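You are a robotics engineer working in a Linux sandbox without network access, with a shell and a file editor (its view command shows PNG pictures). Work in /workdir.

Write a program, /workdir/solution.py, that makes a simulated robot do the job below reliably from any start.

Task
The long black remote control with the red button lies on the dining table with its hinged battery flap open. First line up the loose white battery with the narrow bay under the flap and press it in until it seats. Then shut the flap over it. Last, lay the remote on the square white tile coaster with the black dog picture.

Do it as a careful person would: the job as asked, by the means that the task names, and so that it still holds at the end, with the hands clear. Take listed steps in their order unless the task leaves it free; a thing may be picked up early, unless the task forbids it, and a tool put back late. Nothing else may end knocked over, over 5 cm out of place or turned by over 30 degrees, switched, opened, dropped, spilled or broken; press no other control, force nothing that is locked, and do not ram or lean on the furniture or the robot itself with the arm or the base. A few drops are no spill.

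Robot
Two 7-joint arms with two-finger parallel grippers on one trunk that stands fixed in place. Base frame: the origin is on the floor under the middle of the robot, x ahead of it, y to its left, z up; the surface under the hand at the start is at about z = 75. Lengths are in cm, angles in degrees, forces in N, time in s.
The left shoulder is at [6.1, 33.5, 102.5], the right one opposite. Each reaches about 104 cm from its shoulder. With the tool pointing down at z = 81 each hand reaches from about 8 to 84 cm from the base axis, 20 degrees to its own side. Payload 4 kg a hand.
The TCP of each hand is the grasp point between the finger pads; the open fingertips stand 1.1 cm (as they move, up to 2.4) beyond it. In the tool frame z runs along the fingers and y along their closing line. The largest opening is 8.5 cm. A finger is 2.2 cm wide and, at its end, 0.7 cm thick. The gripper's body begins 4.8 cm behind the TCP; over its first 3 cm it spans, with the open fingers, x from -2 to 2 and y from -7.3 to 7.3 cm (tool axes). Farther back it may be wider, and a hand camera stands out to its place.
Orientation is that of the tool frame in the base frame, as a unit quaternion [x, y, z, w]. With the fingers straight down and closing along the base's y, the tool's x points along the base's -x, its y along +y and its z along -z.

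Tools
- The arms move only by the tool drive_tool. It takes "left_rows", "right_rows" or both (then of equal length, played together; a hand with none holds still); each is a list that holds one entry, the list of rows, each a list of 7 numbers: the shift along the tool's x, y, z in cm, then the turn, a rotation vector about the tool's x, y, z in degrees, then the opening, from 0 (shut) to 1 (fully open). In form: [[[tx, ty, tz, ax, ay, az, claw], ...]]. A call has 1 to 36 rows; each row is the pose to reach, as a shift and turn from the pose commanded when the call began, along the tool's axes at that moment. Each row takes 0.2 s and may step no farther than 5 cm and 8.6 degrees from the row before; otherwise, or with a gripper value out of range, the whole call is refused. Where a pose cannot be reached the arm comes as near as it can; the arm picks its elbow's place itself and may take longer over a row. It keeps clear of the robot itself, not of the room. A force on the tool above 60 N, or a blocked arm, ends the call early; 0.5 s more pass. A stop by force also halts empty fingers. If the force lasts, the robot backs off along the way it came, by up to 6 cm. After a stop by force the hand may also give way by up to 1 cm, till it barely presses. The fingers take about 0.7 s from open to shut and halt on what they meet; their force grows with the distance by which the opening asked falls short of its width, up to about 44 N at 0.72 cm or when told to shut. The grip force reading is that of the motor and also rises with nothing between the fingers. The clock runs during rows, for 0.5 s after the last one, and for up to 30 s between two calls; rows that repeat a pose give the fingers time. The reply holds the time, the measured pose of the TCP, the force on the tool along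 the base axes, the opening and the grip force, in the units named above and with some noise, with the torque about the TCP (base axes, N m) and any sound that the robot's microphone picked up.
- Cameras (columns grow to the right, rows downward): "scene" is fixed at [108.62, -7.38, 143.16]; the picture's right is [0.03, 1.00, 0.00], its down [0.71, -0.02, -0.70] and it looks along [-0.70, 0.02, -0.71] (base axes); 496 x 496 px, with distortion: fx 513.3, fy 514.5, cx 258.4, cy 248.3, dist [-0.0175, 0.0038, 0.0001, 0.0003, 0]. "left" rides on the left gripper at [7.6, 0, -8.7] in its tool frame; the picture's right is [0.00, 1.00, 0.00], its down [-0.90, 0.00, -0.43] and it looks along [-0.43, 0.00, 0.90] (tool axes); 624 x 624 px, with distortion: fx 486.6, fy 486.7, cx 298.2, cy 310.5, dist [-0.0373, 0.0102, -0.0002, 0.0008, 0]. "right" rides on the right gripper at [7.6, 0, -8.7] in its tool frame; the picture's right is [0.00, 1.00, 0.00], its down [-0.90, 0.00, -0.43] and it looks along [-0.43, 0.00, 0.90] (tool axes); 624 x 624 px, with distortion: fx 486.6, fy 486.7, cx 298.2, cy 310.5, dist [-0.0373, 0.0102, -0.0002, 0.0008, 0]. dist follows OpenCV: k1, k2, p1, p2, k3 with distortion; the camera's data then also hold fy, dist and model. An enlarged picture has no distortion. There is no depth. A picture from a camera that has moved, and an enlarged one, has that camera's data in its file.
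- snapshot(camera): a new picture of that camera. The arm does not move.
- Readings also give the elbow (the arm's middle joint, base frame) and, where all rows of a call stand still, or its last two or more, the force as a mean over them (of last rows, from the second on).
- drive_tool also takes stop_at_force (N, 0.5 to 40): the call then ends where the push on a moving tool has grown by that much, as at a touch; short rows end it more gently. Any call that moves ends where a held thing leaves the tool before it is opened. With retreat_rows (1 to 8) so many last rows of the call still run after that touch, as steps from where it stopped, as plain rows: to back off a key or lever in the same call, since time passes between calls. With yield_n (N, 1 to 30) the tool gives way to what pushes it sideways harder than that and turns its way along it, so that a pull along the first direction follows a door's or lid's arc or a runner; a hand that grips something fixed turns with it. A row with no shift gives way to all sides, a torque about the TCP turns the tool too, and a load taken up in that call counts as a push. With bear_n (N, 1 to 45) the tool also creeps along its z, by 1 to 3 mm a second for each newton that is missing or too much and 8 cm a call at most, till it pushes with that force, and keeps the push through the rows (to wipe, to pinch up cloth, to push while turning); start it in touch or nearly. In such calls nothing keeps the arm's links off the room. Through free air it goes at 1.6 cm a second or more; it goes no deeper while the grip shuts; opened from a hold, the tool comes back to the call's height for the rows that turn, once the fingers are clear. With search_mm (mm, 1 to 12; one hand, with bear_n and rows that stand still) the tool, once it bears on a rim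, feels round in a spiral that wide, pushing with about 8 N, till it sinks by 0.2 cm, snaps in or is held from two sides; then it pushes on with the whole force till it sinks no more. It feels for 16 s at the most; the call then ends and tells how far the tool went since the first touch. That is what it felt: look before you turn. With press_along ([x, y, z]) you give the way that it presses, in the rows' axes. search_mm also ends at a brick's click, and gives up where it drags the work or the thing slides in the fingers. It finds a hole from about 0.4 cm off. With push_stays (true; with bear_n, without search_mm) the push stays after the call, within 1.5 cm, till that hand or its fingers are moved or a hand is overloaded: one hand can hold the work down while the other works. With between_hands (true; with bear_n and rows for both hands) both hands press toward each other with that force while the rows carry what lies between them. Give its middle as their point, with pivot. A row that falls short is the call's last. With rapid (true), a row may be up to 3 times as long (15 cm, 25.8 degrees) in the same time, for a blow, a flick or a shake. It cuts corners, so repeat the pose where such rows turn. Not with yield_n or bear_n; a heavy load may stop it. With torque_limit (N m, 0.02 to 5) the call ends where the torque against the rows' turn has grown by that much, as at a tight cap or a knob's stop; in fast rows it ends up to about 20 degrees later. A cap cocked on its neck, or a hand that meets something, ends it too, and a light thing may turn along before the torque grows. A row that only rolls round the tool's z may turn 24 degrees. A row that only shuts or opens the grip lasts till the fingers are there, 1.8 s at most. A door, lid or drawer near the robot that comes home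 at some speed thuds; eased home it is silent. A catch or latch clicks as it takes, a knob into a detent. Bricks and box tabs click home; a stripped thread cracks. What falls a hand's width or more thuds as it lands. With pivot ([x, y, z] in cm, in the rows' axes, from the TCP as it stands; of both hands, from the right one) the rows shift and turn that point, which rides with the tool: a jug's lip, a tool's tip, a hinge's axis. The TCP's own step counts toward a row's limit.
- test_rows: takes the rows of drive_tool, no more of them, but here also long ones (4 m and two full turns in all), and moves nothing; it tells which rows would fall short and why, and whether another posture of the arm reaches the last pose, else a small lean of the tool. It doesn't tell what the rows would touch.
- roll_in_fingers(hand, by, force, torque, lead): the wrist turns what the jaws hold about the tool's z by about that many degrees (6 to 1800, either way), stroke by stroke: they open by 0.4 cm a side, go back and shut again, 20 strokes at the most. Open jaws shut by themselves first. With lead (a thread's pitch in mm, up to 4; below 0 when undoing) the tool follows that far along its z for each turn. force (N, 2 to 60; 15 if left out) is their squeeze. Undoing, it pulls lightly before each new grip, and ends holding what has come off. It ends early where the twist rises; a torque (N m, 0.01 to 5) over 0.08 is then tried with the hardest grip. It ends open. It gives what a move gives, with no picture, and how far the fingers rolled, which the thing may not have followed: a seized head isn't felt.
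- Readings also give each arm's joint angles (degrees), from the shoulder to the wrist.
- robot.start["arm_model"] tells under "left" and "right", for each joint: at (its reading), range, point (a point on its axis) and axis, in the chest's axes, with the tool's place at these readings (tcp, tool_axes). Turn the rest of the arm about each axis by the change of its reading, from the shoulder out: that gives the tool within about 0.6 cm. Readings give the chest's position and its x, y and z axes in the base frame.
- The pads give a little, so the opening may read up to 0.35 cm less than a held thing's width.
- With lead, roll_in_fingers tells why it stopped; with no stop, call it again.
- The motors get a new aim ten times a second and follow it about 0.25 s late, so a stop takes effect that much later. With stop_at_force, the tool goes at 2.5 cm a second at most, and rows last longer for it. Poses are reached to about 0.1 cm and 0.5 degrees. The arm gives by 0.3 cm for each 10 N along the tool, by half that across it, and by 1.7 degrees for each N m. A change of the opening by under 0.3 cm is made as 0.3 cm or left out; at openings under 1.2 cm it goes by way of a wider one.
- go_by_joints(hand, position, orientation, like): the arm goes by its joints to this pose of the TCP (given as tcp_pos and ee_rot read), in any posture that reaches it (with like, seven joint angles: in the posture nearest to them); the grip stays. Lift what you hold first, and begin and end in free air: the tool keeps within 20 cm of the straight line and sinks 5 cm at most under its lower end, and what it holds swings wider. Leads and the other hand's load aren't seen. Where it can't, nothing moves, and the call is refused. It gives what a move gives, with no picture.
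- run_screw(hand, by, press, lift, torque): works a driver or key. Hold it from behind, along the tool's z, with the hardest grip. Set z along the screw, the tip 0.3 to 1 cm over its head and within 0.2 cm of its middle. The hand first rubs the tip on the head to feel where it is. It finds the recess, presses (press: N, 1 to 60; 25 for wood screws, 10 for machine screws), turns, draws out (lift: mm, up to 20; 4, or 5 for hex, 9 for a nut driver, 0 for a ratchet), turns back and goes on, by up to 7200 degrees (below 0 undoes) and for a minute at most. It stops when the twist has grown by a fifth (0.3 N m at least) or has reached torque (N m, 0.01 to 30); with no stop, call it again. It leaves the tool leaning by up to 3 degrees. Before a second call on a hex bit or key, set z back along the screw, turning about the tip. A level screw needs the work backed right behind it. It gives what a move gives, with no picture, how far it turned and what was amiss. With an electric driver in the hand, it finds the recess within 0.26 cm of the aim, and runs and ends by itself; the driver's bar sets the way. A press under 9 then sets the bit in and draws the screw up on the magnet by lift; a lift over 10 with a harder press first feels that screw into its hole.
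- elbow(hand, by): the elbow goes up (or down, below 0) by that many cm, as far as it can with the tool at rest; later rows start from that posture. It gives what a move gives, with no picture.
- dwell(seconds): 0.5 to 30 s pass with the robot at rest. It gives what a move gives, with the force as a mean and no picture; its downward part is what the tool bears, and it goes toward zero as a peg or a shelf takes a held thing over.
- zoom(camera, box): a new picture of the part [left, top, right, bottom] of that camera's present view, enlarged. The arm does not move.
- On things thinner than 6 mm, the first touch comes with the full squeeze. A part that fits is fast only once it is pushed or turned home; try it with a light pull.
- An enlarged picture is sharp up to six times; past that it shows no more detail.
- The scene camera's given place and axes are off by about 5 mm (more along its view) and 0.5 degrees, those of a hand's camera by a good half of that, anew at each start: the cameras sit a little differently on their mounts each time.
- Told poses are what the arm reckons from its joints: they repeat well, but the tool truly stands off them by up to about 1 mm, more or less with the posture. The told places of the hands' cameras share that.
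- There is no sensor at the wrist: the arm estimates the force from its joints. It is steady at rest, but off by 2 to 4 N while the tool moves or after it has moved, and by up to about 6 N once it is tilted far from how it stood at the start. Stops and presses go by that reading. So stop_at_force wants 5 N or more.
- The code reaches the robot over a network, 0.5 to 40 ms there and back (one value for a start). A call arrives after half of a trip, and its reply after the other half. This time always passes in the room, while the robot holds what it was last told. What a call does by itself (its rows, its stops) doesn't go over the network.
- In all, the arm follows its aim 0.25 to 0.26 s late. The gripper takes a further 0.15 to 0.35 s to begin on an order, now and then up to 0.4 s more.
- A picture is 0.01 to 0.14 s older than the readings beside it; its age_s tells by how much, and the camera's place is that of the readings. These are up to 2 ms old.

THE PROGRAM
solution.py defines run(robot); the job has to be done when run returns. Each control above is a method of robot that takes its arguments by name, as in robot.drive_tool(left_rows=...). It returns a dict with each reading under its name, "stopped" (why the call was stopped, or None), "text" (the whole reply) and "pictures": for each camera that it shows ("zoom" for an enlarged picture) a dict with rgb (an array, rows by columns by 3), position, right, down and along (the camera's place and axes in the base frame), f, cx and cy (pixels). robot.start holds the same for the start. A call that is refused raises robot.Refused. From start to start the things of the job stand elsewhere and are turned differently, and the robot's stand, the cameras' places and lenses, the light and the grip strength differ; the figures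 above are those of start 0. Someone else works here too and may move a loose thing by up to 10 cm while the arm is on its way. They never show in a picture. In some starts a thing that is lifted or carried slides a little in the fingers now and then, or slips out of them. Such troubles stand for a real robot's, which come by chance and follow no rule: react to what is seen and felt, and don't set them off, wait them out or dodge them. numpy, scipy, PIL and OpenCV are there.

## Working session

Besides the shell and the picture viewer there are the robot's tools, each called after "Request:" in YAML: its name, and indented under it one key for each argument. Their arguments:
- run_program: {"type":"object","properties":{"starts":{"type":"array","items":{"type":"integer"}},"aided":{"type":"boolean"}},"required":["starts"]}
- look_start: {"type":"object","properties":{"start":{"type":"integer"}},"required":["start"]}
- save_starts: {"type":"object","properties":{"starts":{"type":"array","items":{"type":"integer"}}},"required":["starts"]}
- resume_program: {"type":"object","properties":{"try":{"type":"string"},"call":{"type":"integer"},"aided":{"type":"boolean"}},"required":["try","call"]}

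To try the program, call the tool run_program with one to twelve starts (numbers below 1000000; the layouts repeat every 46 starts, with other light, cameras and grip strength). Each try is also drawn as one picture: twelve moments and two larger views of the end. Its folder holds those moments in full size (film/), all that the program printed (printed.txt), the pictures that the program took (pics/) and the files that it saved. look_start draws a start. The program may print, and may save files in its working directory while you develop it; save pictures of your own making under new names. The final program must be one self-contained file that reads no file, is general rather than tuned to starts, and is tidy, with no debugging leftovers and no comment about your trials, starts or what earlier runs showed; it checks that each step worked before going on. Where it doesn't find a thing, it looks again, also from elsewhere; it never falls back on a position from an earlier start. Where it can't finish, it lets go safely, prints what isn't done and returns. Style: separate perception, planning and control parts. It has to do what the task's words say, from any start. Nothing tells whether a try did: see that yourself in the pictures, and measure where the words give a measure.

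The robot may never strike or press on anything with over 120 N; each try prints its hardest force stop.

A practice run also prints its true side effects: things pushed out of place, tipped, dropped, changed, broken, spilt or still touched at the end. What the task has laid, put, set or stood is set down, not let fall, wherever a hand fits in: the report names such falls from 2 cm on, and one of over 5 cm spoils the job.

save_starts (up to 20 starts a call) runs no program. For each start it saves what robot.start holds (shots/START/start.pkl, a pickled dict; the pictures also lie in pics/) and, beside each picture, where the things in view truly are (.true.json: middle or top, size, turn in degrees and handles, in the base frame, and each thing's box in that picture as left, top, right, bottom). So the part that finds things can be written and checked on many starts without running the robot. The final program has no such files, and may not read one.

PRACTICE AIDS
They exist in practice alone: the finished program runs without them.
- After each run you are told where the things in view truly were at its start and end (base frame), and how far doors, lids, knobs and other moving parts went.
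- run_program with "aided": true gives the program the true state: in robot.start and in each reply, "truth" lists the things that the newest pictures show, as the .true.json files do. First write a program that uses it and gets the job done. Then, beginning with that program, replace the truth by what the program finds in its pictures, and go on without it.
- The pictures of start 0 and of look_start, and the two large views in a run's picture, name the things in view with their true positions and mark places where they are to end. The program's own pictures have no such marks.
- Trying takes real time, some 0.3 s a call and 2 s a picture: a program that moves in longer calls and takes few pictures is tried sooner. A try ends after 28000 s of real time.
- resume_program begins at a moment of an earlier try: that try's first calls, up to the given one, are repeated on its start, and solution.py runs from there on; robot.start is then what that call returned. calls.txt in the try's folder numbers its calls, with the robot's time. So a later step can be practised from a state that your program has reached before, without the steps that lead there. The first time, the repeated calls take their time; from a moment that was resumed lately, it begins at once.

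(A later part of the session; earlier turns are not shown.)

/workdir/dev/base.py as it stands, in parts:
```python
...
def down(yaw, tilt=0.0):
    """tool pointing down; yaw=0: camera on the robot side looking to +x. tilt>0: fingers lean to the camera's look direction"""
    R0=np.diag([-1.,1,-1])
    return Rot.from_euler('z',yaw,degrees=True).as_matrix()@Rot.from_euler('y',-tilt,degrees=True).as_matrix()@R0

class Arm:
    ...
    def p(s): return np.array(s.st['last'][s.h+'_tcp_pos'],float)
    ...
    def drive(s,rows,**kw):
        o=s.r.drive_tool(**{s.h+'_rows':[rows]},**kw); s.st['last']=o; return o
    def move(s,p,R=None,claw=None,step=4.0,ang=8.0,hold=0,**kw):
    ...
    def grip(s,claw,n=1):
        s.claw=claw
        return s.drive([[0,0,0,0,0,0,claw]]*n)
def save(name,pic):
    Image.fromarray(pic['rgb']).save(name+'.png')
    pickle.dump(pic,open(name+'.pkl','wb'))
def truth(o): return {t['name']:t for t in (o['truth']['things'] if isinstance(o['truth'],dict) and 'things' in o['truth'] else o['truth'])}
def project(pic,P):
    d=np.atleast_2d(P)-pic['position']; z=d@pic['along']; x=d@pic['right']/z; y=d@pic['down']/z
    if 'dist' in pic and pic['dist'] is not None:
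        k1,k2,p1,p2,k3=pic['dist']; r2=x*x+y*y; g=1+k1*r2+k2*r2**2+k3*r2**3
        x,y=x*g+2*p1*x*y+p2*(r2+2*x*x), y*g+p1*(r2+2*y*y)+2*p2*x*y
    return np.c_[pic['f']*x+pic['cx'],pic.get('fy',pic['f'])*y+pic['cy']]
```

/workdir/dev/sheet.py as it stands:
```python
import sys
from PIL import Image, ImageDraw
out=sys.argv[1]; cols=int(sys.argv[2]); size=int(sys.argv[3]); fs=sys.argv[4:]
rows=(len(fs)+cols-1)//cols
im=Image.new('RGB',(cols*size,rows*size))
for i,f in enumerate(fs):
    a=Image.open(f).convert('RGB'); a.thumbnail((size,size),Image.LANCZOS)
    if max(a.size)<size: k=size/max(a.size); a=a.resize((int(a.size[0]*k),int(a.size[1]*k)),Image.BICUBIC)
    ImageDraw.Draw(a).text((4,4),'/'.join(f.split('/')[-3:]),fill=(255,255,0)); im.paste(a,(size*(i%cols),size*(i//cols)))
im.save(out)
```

Request:
run_program:
  starts: [21]
  aided: true

```text
start 21: the program ran to its end; ended at 48 s after 46 calls; force stops 0; side effects: none; picture: runs/006_start21/film.png
truly, at the start (base frame, cm): remote control middle [62.8, 6.0, 76.0], turned -2.0 degrees; remote control battery flap middle [62.7, 3.2, 80.2], turned to 118.0 degrees (shut 0.0, open 125.0); tile coaster middle [60.6, -12.4, 75.4], turned 63.0 degrees; remote control power button middle [63.0, 12.3, 77.2], slid to -0.0 (shut 0.0, open 0.2); battery middle [73.1, 25.0, 75.7], turned 180.0 degrees; remote control channel down button middle [61.0, 6.9, 77.2], slid to -0.0 (shut 0.0, open 0.2); remote control channel up button middle [64.6, 6.8, 77.2], slid to -0.0 (shut 0.0, open 0.2)
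truly, at the end (base frame, cm): remote control middle [62.8, 6.0, 76.0], turned -2.0 degrees; remote control battery flap middle [62.7, 3.2, 80.2], turned to 118.0 degrees (shut 0.0, open 125.0); tile coaster middle [60.6, -12.4, 75.4], turned 63.0 degrees; remote control power button middle [63.0, 12.3, 77.2], slid to -0.0 (shut 0.0, open 0.2); remote control channel down button middle [61.0, 6.9, 77.2], slid to -0.0 (shut 0.0, open 0.2); remote control channel up button middle [64.6, 6.8, 77.2], slid to -0.0 (shut 0.0, open 0.2); battery middle [73.1, 25.0, 75.7], turned 180.0 degrees
truly, parts that move: remote control battery flap turns from 0 (shut) to 125 (open) degrees: 118 at the start, 118 to 118 on the way, 118 at the end; remote control power button slides from 0 (shut) to 2 (open) mm: -0 at the start, -0 to -0 on the way, -0 at the end; remote control channel down button slides from 0 (shut) to 2 (open) mm: -0 at the start, -0 to -0 on the way, -0 at the end; remote control channel up button slides from 0 (shut) to 2 (open) mm: -0 at the start, -0 to -0 on the way, -0 at the end
eft_gripper_force: 21.8\nleft_joint angles: [48.2, 38.5, 62.4, 78.0, -33.8, 83.1, -167.3]\nleft_elbow: [24.41, 13.69, 135.1]\nright_tcp_pos: [40.05, -34.98, 104.98]\nright_ee_rot: [0.001, 1.0, 0.0, 0.0]\nright_ft_force: [3.4, 0.9, -0.9]\nright_wrist_torque: [-0.05, 0.46, 0.08]\nright_finger_gap: 8.52\nright_gripper_force: 0.2\nright_joint angles: [-46.5, 9.3, -49.6, 99.2, 7.3, 74.8, 175.3]\nright_elbow: [9.8, -38.09, 144.09]\nchest position: [0.01, -0.01, 102.47]\nchest axes: [[1.0, 0.0, 0.0], [0.0, 1.0, 0.0], [0.0, 0.0, 1.0]]', 't': 47.6, 'left_tcp_pos': [55.0, 20.0, 100.0], 'left_ee_rot': [0.001, 1.0, 0.0, 0.001], 'left_ft_force': [-0.3, 1.4, -1.0], 'left_wrist_torque': [-0.33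, 0.05, -0.02], 'left_finger_gap': 0.0, 'left_gripper_force': 21.8, 'left_joint angles': [48.2, 38.5, 62.4, 78.0, -33.8, 83.1, -167.3], 'left_elbow': [24.41, 13.69, 135.1], 'right_tcp_pos': [40.05, -34.98, 104.98], 'right_ee_rot': [0.001, 1.0, 0.0, 0.0], 'right_ft_force': [3.4, 0.9, -0.9], 'right_wrist_torque': [-0.05, 0.46, 0.08], 'right_finger_gap': 8.52, 'right_gripper_force': 0.2, 'right_joint angles': [-46.5, 9.3, -49.6, 99.2, 7.3, 74.8, 175.3], 'right_elbow': [9.8, -38.09, 144.09], 'chest position': [0.01, -0.01, 102.47], 'chest axes': [[1.0, 0.0, 0.0], [0.0, 1.0, 0.0], [0.0, 0.0, 1.0]], 'truth': [{'name': 'remote control', 'centre': [62.8, 6.0, 76.0], 'size': [7.2, 17.5, 2.0], 'yaw': -2.0, 'tilt': 0, 'foot_top_z': [75.0, 77.0]}, {'name': 'remote control battery flap', 'centre': [62.7, 3.2, 80.2], 'handles': [[62.7, 4.3, 82.3]], 'moves': 'turns', 'axis': [-1.0, 0.03, 0.0], 'pivot': [62.7, 2.1, 77.2], 'now': 118.0, 'shut_open': [0.0, 125.0]}, {'name': 'tile coaster', 'centre': [60.6, -12.4, 75.4], 'size': [10.0, 10.0, 0.8], 'yaw': 63.0, 'tilt': 0, 'foot_top_z': [75.0, 75.8]}, {'name': 'remote control power button', 'centre': [63.0, 12.3, 77.2], 'handles': [[63.0, 12.3, 77.3]], 'moves': 'slides', 'axis': [0.0, 0.0, -1.0], 'now': -0.0, 'shut_open': [0.0, 0.2]}, {'name': 'remote control channel down button', 'centre': [61.0, 6.9, 77.2], 'handles': [[61.0, 6.9, 77.3]], 'moves': 'slides', 'axis': [0.0, 0.0, -1.0], 'now': -0.0, 'shut_open': [0.0, 0.2]}, {'name': 'remote control channel up button', 'centre': [64.6, 6.8, 77.2], 'handles': [[64.6, 6.8, 77.3]], 'moves': 'slides', 'axis': [0.0, 0.0, -1.0], 'now': -0.0, 'shut_open': [0.0, 0.2]}, {'name': 'battery', 'centre': [73.1, 25.0, 75.7], 'size': [4.9, 1.4, 1.4], 'yaw': 180.0, 'tilt': 0, 'foot_top_z': [75.0, 76.4]}], 'pictures':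 {}}
```

```bash
cd /workdir/runs/006_start21; cut -c1-1200 printed.txt; python3 -c "
from PIL import Image
import numpy as np
for n in ['v%d_z'%i for i in range(9)]+['g_open','g_72','g_14','g_0','g_side','g_14_hand']:
    a=np.array(Image.open(n+'.png')); Image.fromarray((255*(a/255.)**0.6).astype('uint8')).save(n+'_g.png')
"; python3 ../../dev/sheet.py ../../pics/a.png 3 624 v?_z_g.png;  python3 ../../dev/sheet.py ../../pics/b.png 3 624 g_*_g.png
```

```text
v0 [59.9 -0.2 89. ] [12.9, 61.7, -55.5, 52.9, 46.7, 83.7, 127.7] ["left joints allow a turn about the tool's z of: [50.0, -330.0]"]
v1 [49.5  2.2 89. ] [27.3, 33.3, -31.3, 112.2, 79.1, 43.0, 67.0] ["left joints allow a turn about the tool's z of: [110.0, -360.0]"]
v2 [56.3 13.  95.8] [-18.4, 55.5, -83.2, 83.6, 58.1, 78.4, 164.3] ["left joints allow a turn about the tool's z of: [20.0, -360.0]"]
v3 [63.  11.3 95.4] [-6.6, 82.6, -123.0, 73.7, 93.7, 117.3, 175.4] ['left hand out of reach, approached as far as the arm can: row 3 (row 3: joint 6, 7 at its end (1 is at the shoulder); short by 1.1 cm and 6.0 degrees)', "left joints allow a turn about the tool's z of: [0.0, -350.0]"]
v4 [59.8  6.1 95.9] [-6.6, 82.5, -122.9, 73.9, 93.6, 117.3, 175.2] ['left hand out of reach, approached as far as the arm can: row 1 (row 1: joint 6, 7 at its end (1 is at the shoulder); short by 0.4 cm and 7.0 degrees)', "left joints allow a turn about the tool's z of: [0.0, -350.0]"]
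v5 [59.6 -0.2 88.9] [-6.6, 82.5, -122.8, 74.6, 93.7, 117.2, 175.2] ['left hand out of reach, approached as far as the arm can: row 1 (row 1: joint 6, 7 at its end (1 is at the shoulder); short by 0.8 cm and 7.0 degrees)', "left joints allow a turn about the tool's z of: [0.0, -350.0]"]
v6 [65.3 -0.4 89. ] [-6.6, 82.6, -122.7, 74.9, 93.6, 117.2, 175.3] ['left hand out of reach, approached as far as the arm can: row 1 (row 1: joint 6, 7 at its end (1 is at the shoulder); short by 1.0 cm and 8.0 degrees)', "left joints allow a turn about the tool's z of: [0.0, -350.0]"]
v7 [62.5 -3.  89. ] [16.8, 73.7, -82.3, 38.3, 74.3, 98.1, 36.9] ["left joints allow a turn about the tool's z of: [140.0, -220.0]"]
v8 [62.2 -9.8 88.9] [38.4, 77.5, -72.6, 1.2, 81.0, 108.3, 54.6] ['left hand out of reach, approached as far as the arm can: row 2 (row 2: joint 4 at its end (1 is at the shoulder); short by 0.6 cm and 2.0 degrees)', "left joints allow a turn about the tool's z of: [120.0, -220.0]"]
g_open 8.52 0.0
g_72 7.24 0.0
g_14 1.4 0.0
g_0 0.0 21.5
{'stopped': None, 'text': 'left hand would fall short: row 3, 4 (row 3: joint 4 at its end (1 is at the shoulder); short by 12.1 cm and 0.0 degrees; no clear posture reaches the last pose from here)', 'left hand would fall short': 'row 3, 4 (row 3: joint 4 at its end (1 is at the shoulder); short by 12.1 cm and 0.0 degrees; no clear posture reaches the last pose from here)', 'truth': [{'name': 'remote control', 'centre': [62.8, 6.0, 76.0], 'size': [7.2, 17.5, 2.0], 'yaw': -2.0, 'tilt': 0, 'foot_top_z': [75.0, 77.0]}, {'name': 'remote control battery flap', 'centre': [62.7, 3.2, 80.2], 'handles': [[62.7, 4.3, 82.3]], 'moves': 'turns', 'axis': [-1.0, 0.03, 0.0], 'pivot': [62.7, 2.1, 77.2], 'now': 118.0, 'shut_open': [0.0, 125.0]}, {'name': 'tile coaster',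 'centre': [60.6, -12.4, 75.4], 'size': [10.0, 10.0, 0.8], 'yaw': 63.0, 'tilt': 0, 'foot_top_z': [75.0, 75.8]}, {'name': 'remote control power button', 'centre': [63.0, 12.3, 77.2], 'handles': [[63.0, 12.3, 77.3]], 'moves': 'slides', 'axis': [0.0, 0.0, -1.0], 'now': -0.0, 'shut_open': [0.0, 0.2]}, {'name': 'remote control channel down button', 'centre': [61.0, 6.9, 77.2], 'handles': [[61.0, 6.9, 77.3]], 'moves': 'slides', 'axis': [0.
{'stopped': None, 'text': 't: 47.6\nleft_tcp_pos: [55.0, 20.0, 100.0]\nleft_ee_rot: [0.001, 1.0, 0.0, 0.001]\nleft_ft_force: [-0.3, 1.4, -1.0]\nleft_wrist_torque: [-0.33, 0.05, -0.02]\nleft_finger_gap: 0.0\nleft_gripper_force: 21.8\nleft_joint angles: [48.2, 38.5, 62.4, 78.0, -33.8, 83.1, -167.3]\nleft_elbow: [24.41, 13.69, 135.1]\nright_tcp_pos: [40.05, -34.98, 104.98]\nright_ee_rot: [0.001, 1.0, 0.0, 0.0]\nright_ft_force: [3.4, 0.9, -0.9]\nright_wrist_torque: [-0.05, 0.46, 0.08]\nright_finger_gap: 8.52\nright_gripper_force: 0.2\nright_joint angles: [-46.5, 9.3, -49.6, 99.2, 7.3, 74.8, 175.3]\nright_elbow: [9.8, -38.09, 144.09]\nchest position: [0.01, -0.01, 102.47]\nchest axes: [[1.0, 0.0, 0.0], [0.0, 1.0, 0.0], [0.0, 0.0, 1.0]]', 't': 47.6, 'left_tcp_pos': [55.0, 20.0, 100.0], 'left_ee_rot': [0.001, 1.0, 0.0, 0.001], 'left_ft_force': [-0.3, 1.4, -1.0], 'left_wrist_torque': [-0.33, 0.05, -0.02], 'left_finger_gap': 0.0, 'left_gripper_force': 21.8, 'left_joint angles': [48.2, 38.5, 62.4, 78.0, -33.8, 83.1, -167.3], 'left_elbow': [24.41, 13.69, 135.1], 'right_tcp_pos': [40.05, -34.98, 104.98], 'right_ee_rot': [0.001, 1.0, 0.0, 0.0], 'right_ft_force': [3.4, 0.9, -0.9], 'right_wrist_t
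```

View /workdir/pics/a.png

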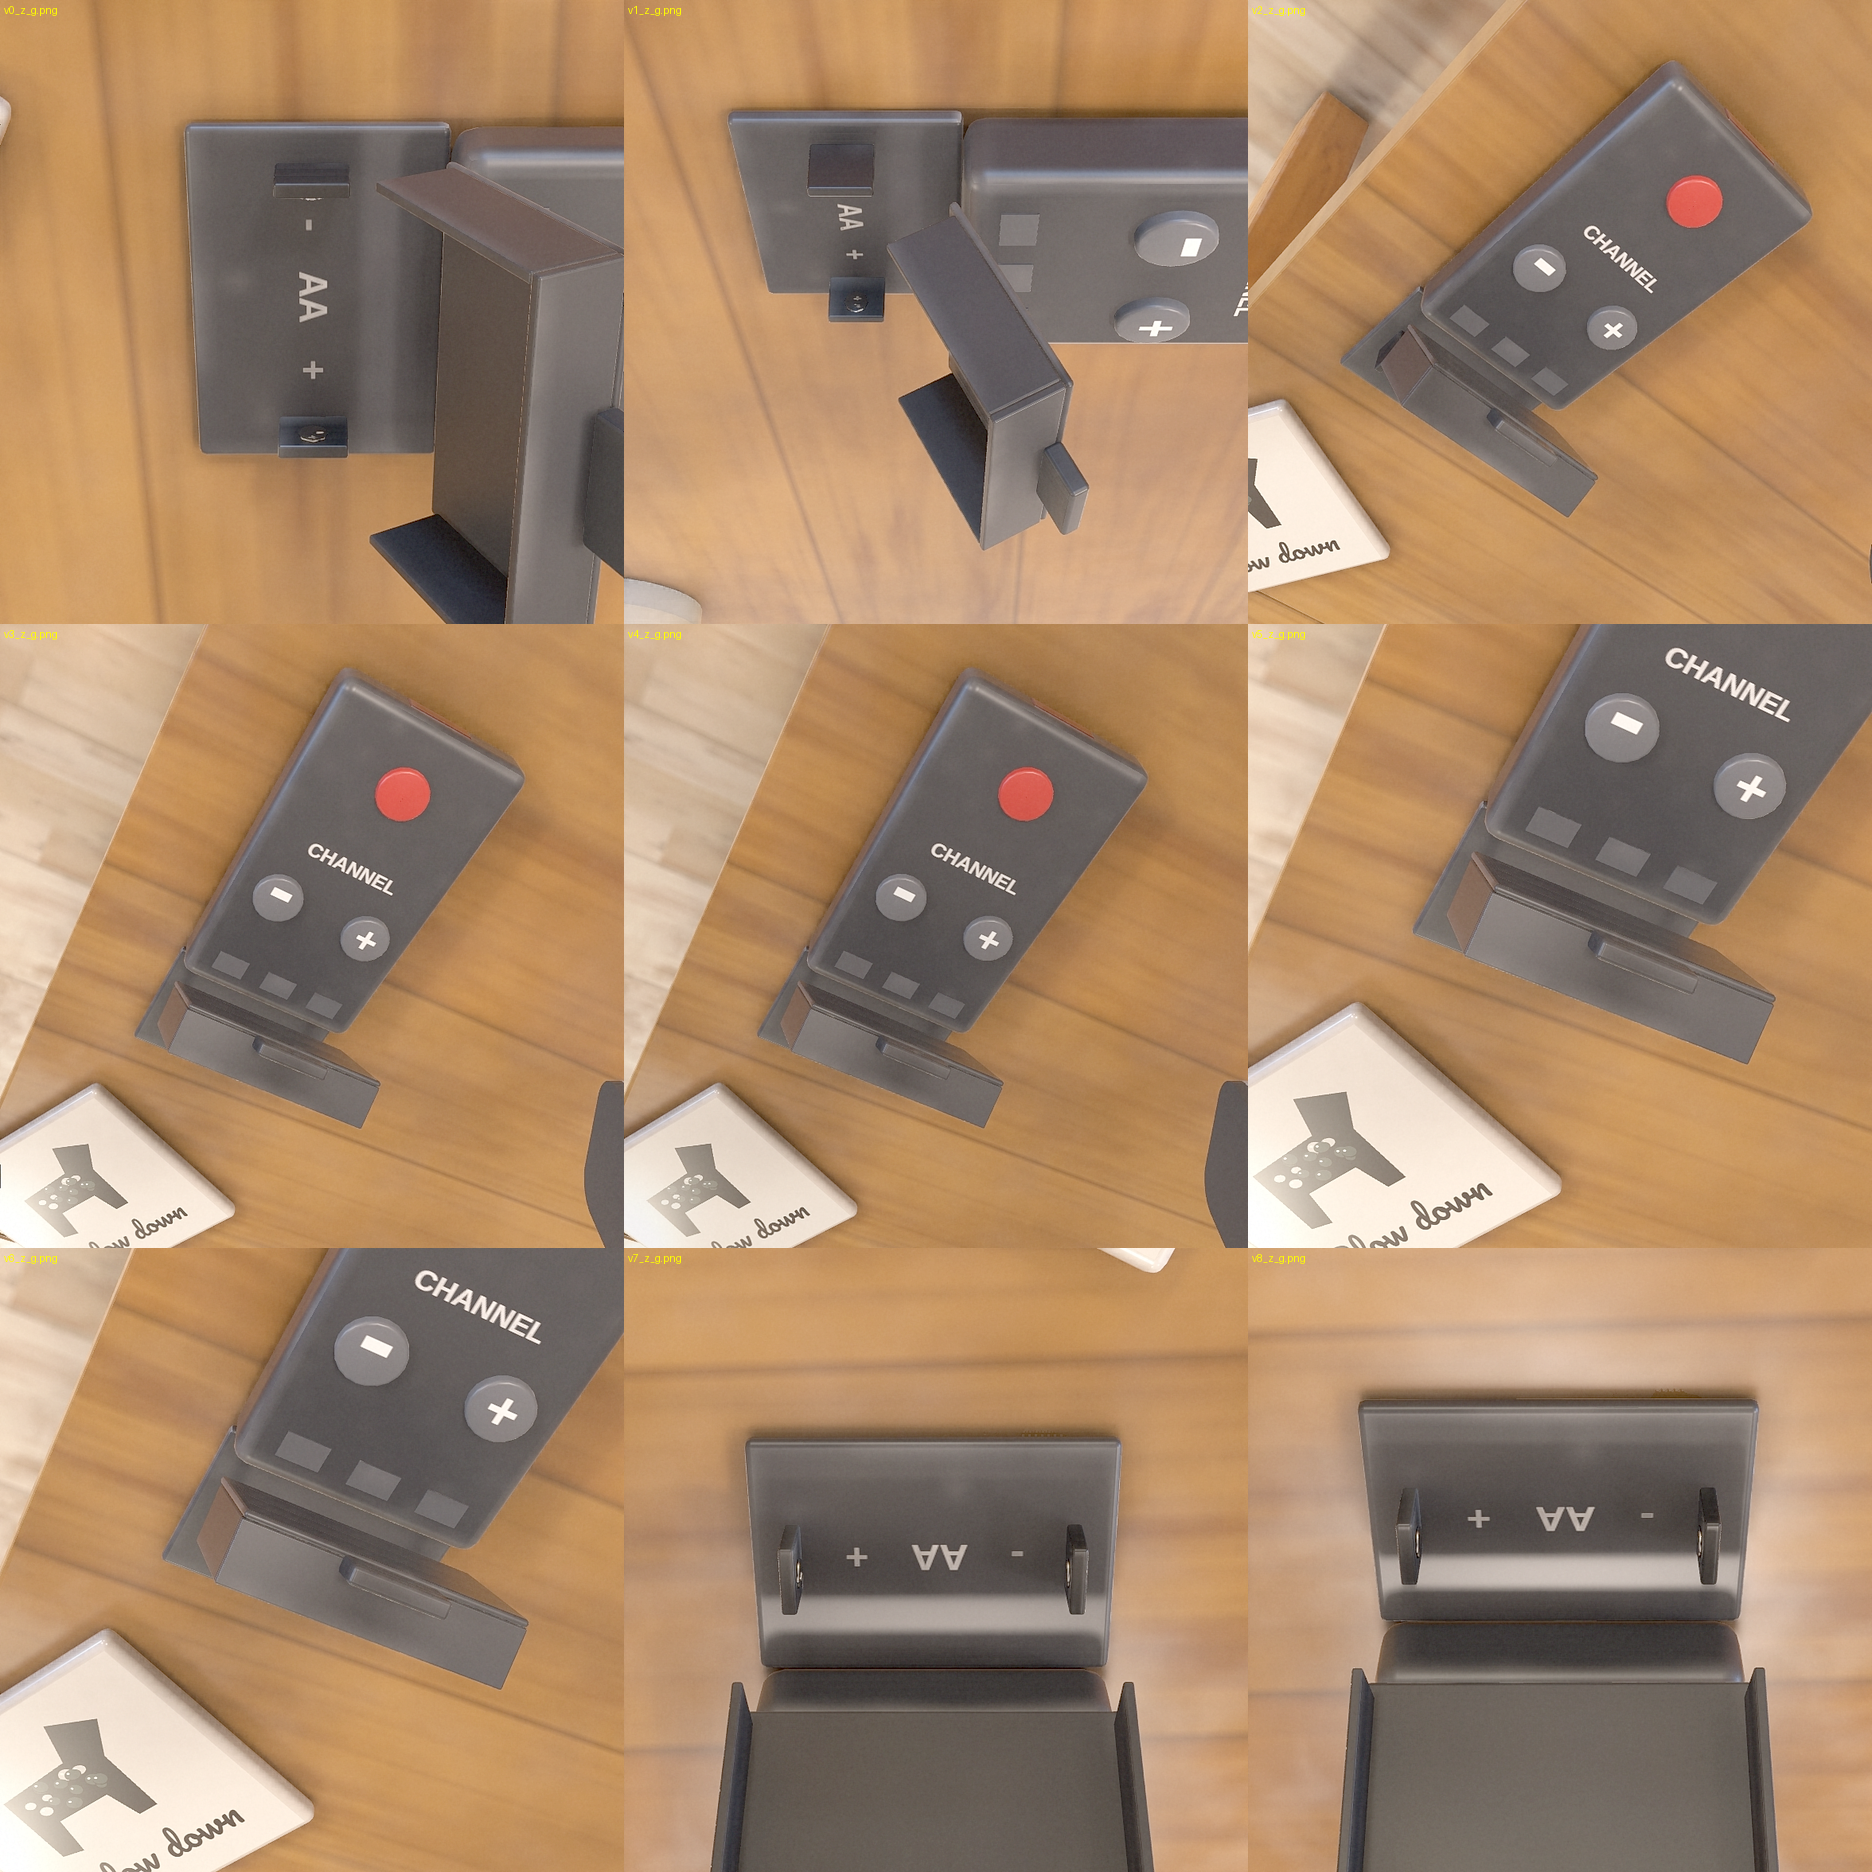

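View /workdir/pics/b.png

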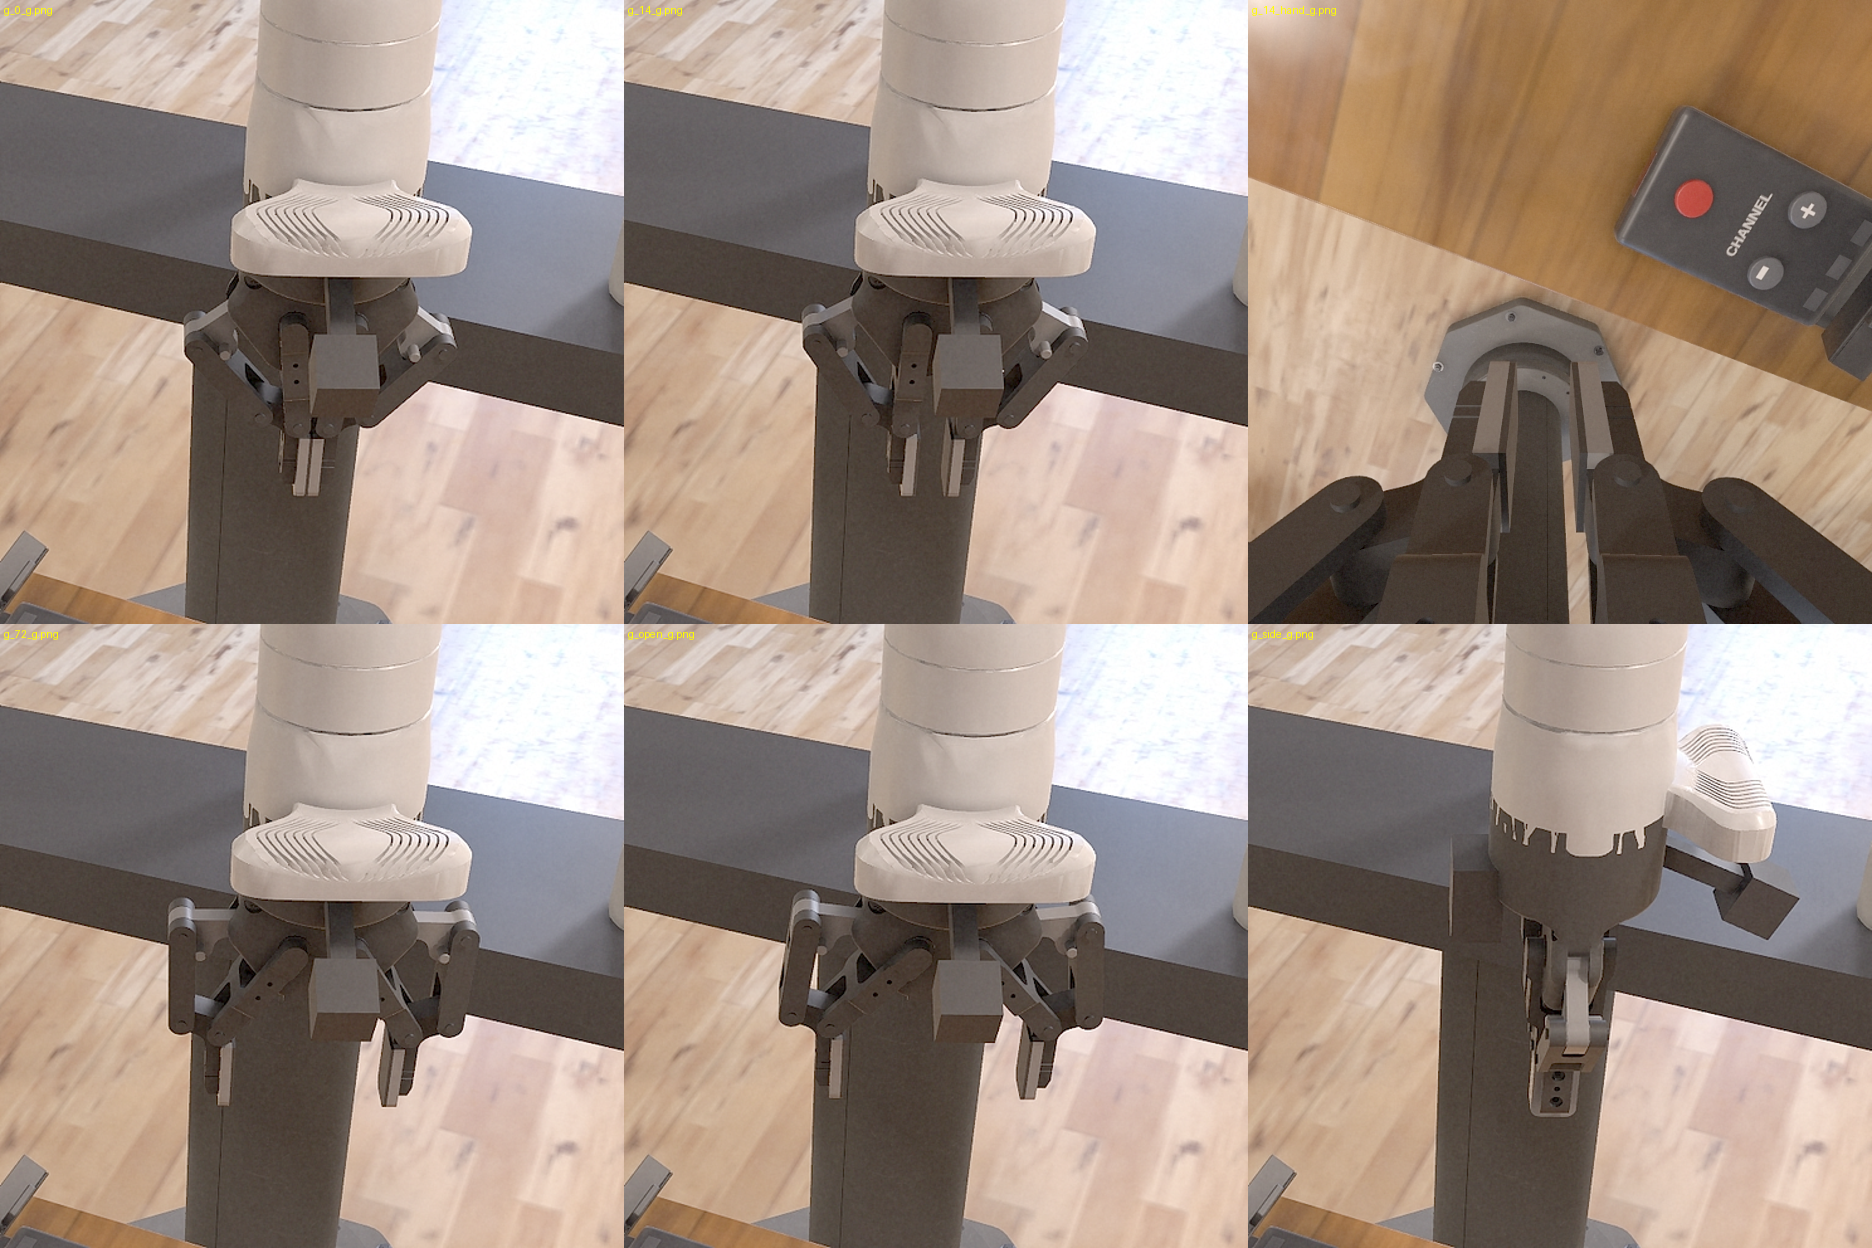

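```bash
cd /workdir; cat > dev/geo.py <<'E'
import sys; sys.path.insert(0,'dev')
from base import *
from scipy.optimize import least_squares
D='runs/006_start21/'
pics={n:pickle.load(open(D+n+'_z.pkl','rb')) for n in ['v0','v1','v2','v3','v5','v7','v8']}
obs={
'v0':dict(pLn=(187,127),pLf=(201,452),tn_a=(274,196),tn_b=(349,196),tn_c=(274,184),tn_d=(349,184),tf_a=(279,444),tf_b=(347,444),tf_c=(280,457),tf_d=(347,457),minus=(309,225),plus=(313,370),sk_n=(377,185),sk_f=(370,539),fl_n=(532,279),hn=(450,163)),
'v1':dict(pLn=(729-624,114),pLf=(771-624,292),tn_a=(809-624,195),tn_b=(873-624,195),tn_c=(809-624,188),tn_d=(873-624,188),tf_a=(829-624,316),tf_b=(884-624,316),tf_c=(829-624,321),tf_d=(884-624,321),plus=(854-624,254),sk_n=(887-624,247),sk_f=(898-624,399),fl_n=(990-624,420),fl_f=(983-624,549),hn=(954-624,203),bm=(1191-624,247),bp=(1156-624,328),ft_n=(1073-624,384),lip_n=(1088-624,487),lip_f=(1079-624,528)),
'v7':dict(pLn=(1119-624,1441-1248),pLf=(748-624,1441-1248),minus=(1017-624,1554-1248),plus=(856-624,1557-1248),tn_a=(1071-624,1549-1248),tn_c=(1088-624,1549-1248),tn_b=(1070-624,1614-1248),tn_d=(1085-624,1614-1248),tf_a=(796-624,1549-1248),tf_c=(779-624,1549-1248),tf_b=(797-624,1614-1248),tf_d=(782-624,1614-1248),sk_n=(1134-624,1683-1248),sk_f=(732-624,1683-1248)),
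'v8':dict(pLn=(1757-1248,1404-1248),pLf=(1360-1248,1404-1248),minus=(1647-1248,1516-1248),plus=(1478-1248,1519-1248),sk_n=(1764-1248,1668-1248),sk_f=(1352-1248,1668-1248)),
'v2':dict(red=(1694-1248,202),bm=(1544-1248,267),bp=(1613-1248,330),pLn=(1341-1248,361),fl_f=(1569-1248,517),fl_n=(1405-1248,404),ft_f=(1598-1248,478)),
'v3':dict(red=(403,795-624),bm=(281,895-624),bp=(366,940-624),pLn=(136,1034-624),fl_f=(362,1128-624),fl_n=(171,1051-624),ft_f=(380,1083-624)),
'v5':dict(bm=(1627-1248,723-624),bp=(1751-1248,788-624),pLn=(1414-1248,933-624),fl_f=(1748-1248,1063-624),fl_n=(1467-1248,955-624),ft_f=(1776-1248,998-624)),
}
names=sorted({k for o in obs.values() for k in o})
c=np.array([62.8,6,75]); Rr=Rot.from_euler('z',-2,degrees=True).as_matrix()
def cam(p,x):
    q=dict(p); Rc=np.c_[p['right'],p['down'],p['along']]; q['position']=p['position']+Rc@x[:3]
    Rn=Rc@Rot.from_rotvec(x[3:6],degrees=True).as_matrix(); q['right'],q['down'],q['along']=Rn.T; return q
def res(x):
    r=[]
    for n,o in obs.items():
        q=cam(pics[n],x)
        for k,uv in o.items():
            i=names.index(k); r+=list(project(q,c+Rr@x[6+3*i:9+3*i])[0]-uv)
    return np.r_[r,x[:3]/0.3,x[3:6]/0.3]
s=least_squares(res,np.zeros(6+3*len(names)),loss='soft_l1'); print(s.x[:6].round(2),np.sqrt(np.mean(s.fun**2)))
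for i,k in enumerate(names): print(k,s.x[6+3*i:9+3*i].round(2))
E
python3 dev/geo.py
cat dev/base.py > solution.py; cat >> solution.py <<'E'
def brief(o,h='left'):
    T=truth(o); 
    return f"t={o['t']} p={o[h+'_tcp_pos']} F={o[h+'_ft_force']} gap={o[h+'_finger_gap']} g={o[h+'_gripper_force']} stop={o['stopped']} "+str([l for l in o['text'].split('\n') if not l.startswith(('left_','right_','chest','t:')) and 'allow' not in l])
def tr(robot,h='left',name=None):
    o=robot.snapshot(camera=h); T=truth(o)
    if name: save(name,o['pictures'][h])
    print('   ',{k:(t['centre'],t.get('yaw'),t.get('tilt'),t.get('now')) for k,t in T.items() if k in('battery','remote control','remote control battery flap')})
def run(robot):
    st={'last':robot.start}
    L=Arm(robot,'left',st); Rr=Arm(robot,'right',st)
    T=truth(robot.start); c=np.array(T['remote control']['centre']); c[2]=75; yaw=T['remote control']['yaw']
    u=np.array([np.cos(np.radians(yaw)),np.sin(np.radians(yaw)),0]); v=np.array([-u[1],u[0],0]); z=np.array([0,0,1.])
    b=np.array(T['battery']['centre'])
    Rr.move([40,-35,105])
    for cl in (0,0.165,0.3,0.6,0.85,1):
        L.move([62,28,78.5],down(0),cl,hold=3)
        o=L.move([62,28,75.5],step=0.1,stop_at_force=6); print(cl,brief(o))
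        o=robot.dwell(seconds=0.6); st['last']=o; print('   ',brief(o))
        L.move([62,28,80])
    L.move([b[0],b[1],82],down(0),0.35,hold=2); tr(robot,name='pre')
    print(brief(L.move([b[0],b[1],77.75],down(0),hold=2)))
    print(brief(L.grip(0,2))); tr(robot,name='held0')
    print(brief(L.move([b[0]-3,b[1],86],down(0),hold=1))); tr(robot,name='held1')
    L.move([62,15,90],down(90)); L.move([62,5,90],down(yaw+180))
    bay=c-6.3*v
    print(brief(L.move(bay+z*7-1*v,down(yaw+180),hold=2))); tr(robot,name='held2')
    print(brief(L.move(bay+z*5,down(yaw+180),hold=2))); tr(robot,name='held3')
    o=L.move(bay+z*2.6,down(yaw+180),step=0.15,stop_at_force=8); print(brief(o)); tr(robot,name='held4')
    o=robot.dwell(seconds=0.6); st['last']=o; print('   ',brief(o))
    sc=robot.start['pictures']['scene']; q=project(sc,bay+z*4)[0]; h=60
    save('sc1',robot.zoom(camera='scene',box=[int(q[0]-h),int(q[1]-h),int(q[0]+h),int(q[1]+h)])['pictures']['zoom'])
    for F in (10,20,30,40):
        o=L.drive([[0,0,0,0,0,0,0]]*8,bear_n=F); print(F,brief(o)); tr(robot,name='bear%d'%F)
    o=L.grip(0.25,2); print(brief(o))
    o=L.move(L.p+z*8,hold=1); print(brief(o)); tr(robot,name='after')
    save('after_z',robot.zoom(camera='left',box=[150,150,450,450])['pictures']['zoom'])
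E
```

```text
[ 0.01 -0.07 -0.1   0.06  0.23 -0.03] 0.9343982126823028
bm [-1.88  1.3   2.29]
bp [1.74 1.11 2.31]
fl_f [ 3.6  -3.09  7.19]
fl_n [-3.56 -3.17  7.07]
ft_f [ 3.54 -1.59  6.43]
ft_n [ 4.07 -0.7   2.68]
hn [-3.63 -3.84  2.36]
lip_f [ 4.37 -0.73  6.43]
lip_n [ 2.65 -0.67  6.04]
minus [-1.69 -6.27  0.37]
pLf [ 3.53 -8.58  0.24]
pLn [-3.58 -8.58  0.11]
plus [ 1.5  -6.21  0.37]
red [0.03 6.38 1.85]
sk_f [ 3.58 -5.11  3.33]
sk_n [-3.64 -5.17  3.43]
tf_a [ 2.55 -6.89  1.52]
tf_b [ 2.59 -5.51  1.5 ]
tf_c [ 2.87 -6.88  1.49]
tf_d [ 2.88 -5.51  1.49]
tn_a [-2.64 -6.91  1.47]
tn_b [-2.68 -5.54  1.5 ]
tn_c [-2.93 -6.9   1.49]
tn_d [-2.95 -5.54  1.52]
```

Request:
run_program:
  starts: [21]
  aided: true

```text
start 21: the program ran to its end; ended at 85 s after 54 calls; force stops 0; side effects: none; picture: runs/007_start21/film.png
truly, at the start (base frame, cm): remote control middle [62.8, 6.0, 76.0], turned -2.0 degrees; remote control battery flap middle [62.7, 3.2, 80.2], turned to 118.0 degrees (shut 0.0, open 125.0); tile coaster middle [60.6, -12.4, 75.4], turned 63.0 degrees; remote control power button middle [63.0, 12.3, 77.2], slid to -0.0 (shut 0.0, open 0.2); battery middle [73.1, 25.0, 75.7], turned 180.0 degrees; remote control channel down button middle [61.0, 6.9, 77.2], slid to -0.0 (shut 0.0, open 0.2); remote control channel up button middle [64.6, 6.8, 77.2], slid to -0.0 (shut 0.0, open 0.2)
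truly, at the end (base frame, cm): remote control middle [63.0, 7.3, 76.0], turned -2.0 degrees; remote control battery flap middle [63.0, 4.8, 80.1], turned to 125.0 degrees (shut 0.0, open 125.0); tile coaster middle [60.6, -12.4, 75.4], turned 63.0 degrees; battery middle [63.0, -0.4, 76.1], turned -2.0 degrees; remote control channel down button middle [61.3, 8.2, 77.2], slid to -0.0 (shut 0.0, open 0.2); remote control channel up button middle [64.9, 8.1, 77.2], slid to -0.0 (shut 0.0, open 0.2); remote control power button middle [63.2, 13.5, 77.2], slid to -0.0 (shut 0.0, open 0.2); jar candle middle [95.0, -15.0, 80.0], turned 180.0 degrees
truly, parts that move: remote control battery flap turns from 0 (shut) to 125 (open) degrees: 118 at the start, 118 to 125 on the way, 125 at the end; remote control power button slides from 0 (shut) to 2 (open) mm: -0 at the start, -0 to -0 on the way, -0 at the end; remote control channel down button slides from 0 (shut) to 2 (open) mm: -0 at the start, -0 to -0 on the way, -0 at the end; remote control channel up button slides from 0 (shut) to 2 (open) mm: -0 at the start, -0 to -0 on the way, -0 at the end
] gap=1.4 g=28.7 stop=None []
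    {'remote control': ([62.8, 6.0, 76.0], -2.0, 0, None), 'remote control battery flap': ([62.7, 3.2, 80.2], None, None, 118.0), 'battery': ([62.4, -1.3, 79.9], -2.0, 1, None)}
t=65.1 p=[62.61, -0.28, 80.17] F=[0.4, 0.9, 1.0] gap=1.4 g=28.7 stop=None []
    {'remote control': ([62.8, 6.0, 76.0], -2.0, 0, None), 'remote control battery flap': ([62.7, 3.4, 80.1], None, None, 122.6), 'battery': ([62.6, -0.3, 78.1], -2.0, 1, None)}
t=69.7 p=[62.61, -0.39, 78.12] F=[0.2, 1.0, 1.4] gap=1.4 g=28.9 stop=stopped in row 18 (left hand): the force on the tool changed by as much as was asked; the commanded pose now lies on the row's line, as far along as the tool got ["stopped in row 18 (left hand): the force on the tool changed by as much as was asked; the commanded pose now lies on the row's line, as far along as the tool got"]
    {'remote control': ([62.8, 7.1, 76.0], -2.0, 0, None), 'remote control battery flap': ([62.7, 4.6, 80.1], None, None, 125.0), 'battery': ([62.6, -0.4, 76.1], -2.0, 1, None)}
    t=71.1 p=[62.63, -0.41, 78.12] F=[0.4, 1.1, 0.6] gap=1.4 g=28.6 stop=None []
10 t=73.4 p=[62.67, -0.43, 78.13] F=[-1.7, 2.2, 10.0] gap=1.4 g=28.7 stop=None []
    {'remote control': ([62.8, 7.1, 76.0], -2.0, 0, None), 'remote control battery flap': ([62.8, 4.6, 80.1], None, None, 125.0), 'battery': ([62.7, -0.4, 76.1], -2.0, 1, None)}
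20 t=75.8 p=[62.71, -0.59, 77.89] F=[-4.6, 2.7, 19.2] gap=1.36 g=29.0 stop=None []
    {'remote control': ([62.9, 7.1, 76.0], -2.0, 0, None), 'remote control battery flap': ([62.8, 4.5, 80.1], None, None, 125.0), 'battery': ([62.7, -0.6, 76.1], -2.0, 11, None)}
30 t=78.2 p=[62.73, -0.61, 77.83] F=[-7.1, 4.6, 28.7] gap=1.36 g=29.4 stop=None []
    {'remote control': ([62.9, 7.1, 76.0], -2.0, 0, None), 'remote control battery flap': ([62.8, 4.5, 80.1], None, None, 125.0), 'battery': ([62.7, -0.6, 76.1], -2.0, 11, None)}
40 t=80.7 p=[62.89, -0.67, 77.83] F=[-9.4, 6.0, 40.0] gap=1.36 g=28.8 stop=None []
    {'remote control': ([63.0, 7.0, 76.0], -1.0, 0, None), 'remote control battery flap': ([63.0, 4.5, 80.1], None, None, 125.0), 'battery': ([62.9, -0.7, 76.1], -2.0, 11, None)}
t=83.2 p=[62.98, -0.61, 77.85] F=[-0.5, 1.5, -0.3] gap=2.16 g=0.0 stop=None []
t=84.3 p=[62.62, -0.35, 82.8] F=[-0.8, 0.7, 0.5] gap=2.16 g=0.0 stop=None []
    {'remote control': ([63.0, 7.3, 76.0], -2.0, 0, None), 'remote control battery flap': ([63.0, 4.8, 80.1], None, None, 125.0), 'battery': ([63.0, -0.4, 76.1], -2.0, 11, None)}
```

```bash
cd /workdir/runs/007_start21; cut -c1-260 printed.txt | head -24; cat calls.txt | tr '\n' ';'; cat > ../../dev/gam.py <<'E'
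import sys
from PIL import Image, ImageDraw
import numpy as np
out=sys.argv[1]; cols=int(sys.argv[2]); size=int(sys.argv[3]); fs=sys.argv[4:]
rows=(len(fs)+cols-1)//cols
im=Image.new('RGB',(cols*size,rows*size))
for i,f in enumerate(fs):
    a=Image.open(f).convert('RGB'); k=size/max(a.size); a=a.resize((int(a.size[0]*k),int(a.size[1]*k)),Image.LANCZOS)
    a=Image.fromarray((255*(np.array(a)/255.)**0.65).astype('uint8'))
    ImageDraw.Draw(a).text((4,4),'/'.join(f.split('/')[-3:]),fill=(255,255,0)); im.paste(a,(size*(i%cols),size*(i//cols)))
im.save(out)
E
python3 ../../dev/gam.py ../../pics/a.png 3 560 held1.png held2.png held3.png held4.png sc1.png after.png
```

```text
0 t=8.2 p=[62.03, 27.97, 77.39] F=[-0.1, 1.3, 1.6] gap=0.0 g=20.4 stop=stopped in row 16 (left hand): the force on the tool changed by as much as was asked; the commanded pose now lies on the row's line, as far along as the tool got ["stopped in row 16 (left h
    t=9.3 p=[61.94, 27.93, 77.42] F=[0.2, 1.1, 0.9] gap=0.0 g=20.4 stop=None []
0.165 t=14.9 p=[61.97, 27.95, 77.42] F=[-0.6, 0.7, 1.4] gap=1.4 g=0.0 stop=stopped in row 15 (left hand): the force on the tool changed by as much as was asked; the commanded pose now lies on the row's line, as far along as the tool got ["stopped in row 15 (le
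    t=16.0 p=[61.99, 27.94, 77.42] F=[-0.4, 0.7, 1.0] gap=1.4 g=0.1 stop=None []
0.3 t=21.9 p=[62.02, 27.98, 77.37] F=[-1.2, 0.5, 1.2] gap=2.6 g=0.1 stop=stopped in row 16 (left hand): the force on the tool changed by as much as was asked; the commanded pose now lies on the row's line, as far along as the tool got ["stopped in row 16 (left
    t=23.0 p=[62.03, 27.97, 77.37] F=[-1.1, 0.1, 0.9] gap=2.6 g=0.1 stop=None []
0.6 t=29.3 p=[62.04, 27.97, 77.08] F=[-0.3, 0.1, 1.0] gap=5.08 g=0.1 stop=stopped in row 18 (left hand): the force on the tool changed by as much as was asked; the commanded pose now lies on the row's line, as far along as the tool got ["stopped in row 18 (lef
    t=30.4 p=[62.05, 27.97, 77.08] F=[0.1, 0.1, 0.7] gap=5.08 g=0.0 stop=None []
0.85 t=38.1 p=[61.98, 27.97, 76.54] F=[-0.3, 0.6, 1.8] gap=7.32 g=0.1 stop=stopped in row 25 (left hand): the force on the tool changed by as much as was asked; the commanded pose now lies on the row's line, as far along as the tool got ["stopped in row 25 (le
    t=39.3 p=[62.0, 27.97, 76.54] F=[-0.2, 0.9, 1.5] gap=7.32 g=0.2 stop=None []
1 t=47.8 p=[61.97, 28.01, 76.1] F=[-0.4, 1.8, 1.5] gap=8.48 g=0.5 stop=stopped in row 29 (left hand): the force on the tool changed by as much as was asked; the commanded pose now lies on the row's line, as far along as the tool got ["stopped in row 29 (left h
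    t=48.9 p=[61.98, 27.97, 76.1] F=[-0.3, 1.4, 1.2] gap=8.48 g=0.2 stop=None []
    {'remote control': ([62.8, 6.0, 76.0], -2.0, 0, None), 'remote control battery flap': ([62.7, 3.2, 80.2], None, None, 118.0), 'battery': ([73.1, 25.0, 75.7], 180.0, 0, None)}
t=53.0 p=[73.09, 25.02, 77.73] F=[-0.2, 1.9, 0.8] gap=3.0 g=0.1 stop=None []
t=54.4 p=[73.09, 25.02, 77.74] F=[-0.4, 1.9, 1.0] gap=1.4 g=29.1 stop=None []
    {'remote control': ([62.8, 6.0, 76.0], -2.0, 0, None), 'remote control battery flap': ([62.7, 3.2, 80.2], None, None, 118.0), 'battery': ([73.1, 25.0, 75.7], 180.0, 1, None)}
t=56.0 p=[70.13, 24.95, 86.05] F=[-0.7, -0.1, 0.1] gap=1.4 g=29.2 stop=None []
    {'remote control': ([62.8, 6.0, 76.0], -2.0, 0, None), 'remote control battery flap': ([62.7, 3.2, 80.2], None, None, 118.0), 'battery': ([70.1, 24.9, 84.0], -180.0, 2, None)}
t=63.7 p=[62.45, -1.25, 81.92] F=[0.1, 0.7, -0.1] gap=1.4 g=28.7 stop=None []
    {'remote control': ([62.8, 6.0, 76.0], -2.0, 0, None), 'remote control battery flap': ([62.7, 3.2, 80.2], None, None, 118.0), 'battery': ([62.4, -1.3, 79.9], -2.0, 1, None)}
t=65.1 p=[62.61, -0.28, 80.17] F=[0.4, 0.9, 1.0] gap=1.4 g=28.7 stop=None []
    {'remote control': ([62.8, 6.0, 76.0], -2.0, 0, None), 'remote control battery flap': ([62.7, 3.4, 80.1], None, None, 122.6), 'battery': ([62.6, -0.3, 78.1], -2.0, 1, None)}
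t=69.7 p=[62.61, -0.39, 78.12] F=[0.2, 1.0, 1.4] gap=1.4 g=28.9 stop=stopped in row 18 (left hand): the force on the tool changed by as much as was asked; the commanded pose now lies on the row's line, as far along as the tool got ["stopped in row 18 (left han
    {'remote control': ([62.8, 7.1, 76.0], -2.0, 0, None), 'remote control battery flap': ([62.7, 4.6, 80.1], None, None, 125.0), 'battery': ([62.6, -0.4, 76.1], -2.0, 1, None)}
1 2.3 s drive_tool;2 4.4 s drive_tool;3 8.2 s drive_tool;4 9.3 s dwell;5 10.0 s drive_tool;6 11.3 s drive_tool;7 14.9 s drive_tool;8 16.0 s dwell;9 16.8 s drive_tool;10 18.1 s drive_tool;11 21.9 s drive_tool;12 23.0 s dwell;13 23.8 s drive_tool;14 25.1 s drive_tool;15 29.3 s drive_tool;16 30.4 s dwell;17 31.2 s drive_tool;18 32.5 s drive_tool;19 38.1 s drive_tool;20 39.3 s dwell;21 40.1 s drive_tool;22 41.5 s drive_tool;23 47.8 s drive_tool;24 48.9 s dwell;25 49.8 s drive_tool;26 51.4 s drive_tool;27 51.4 s snapshot;28 53.0 s drive_tool;29 54.4 s drive_tool;30 54.4 s snapshot;31 56.0 s drive_tool;32 56.0 s snapshot;33 59.2 s drive_tool;34 62.2 s drive_tool;35 63.7 s drive_tool;36 63.7 s snapshot;37 65.1 s drive_tool;38 65.2 s snapshot;39 69.7 s drive_tool;40 69.7 s snapshot;41 71.1 s dwell;42 71.1 s zoom;43 73.4 s drive_tool;44 73.4 s snapshot;45 75.8 s drive_tool;46 75.9 s snapshot;47 78.2 s drive_tool;48 78.3 s snapshot;49 80.7 s drive_tool;50 80.7 s snapshot;51 83.2 s drive_tool;52 84.3 s drive_tool;53 84.4 s snapshot;54 84.6 s zoom;
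```

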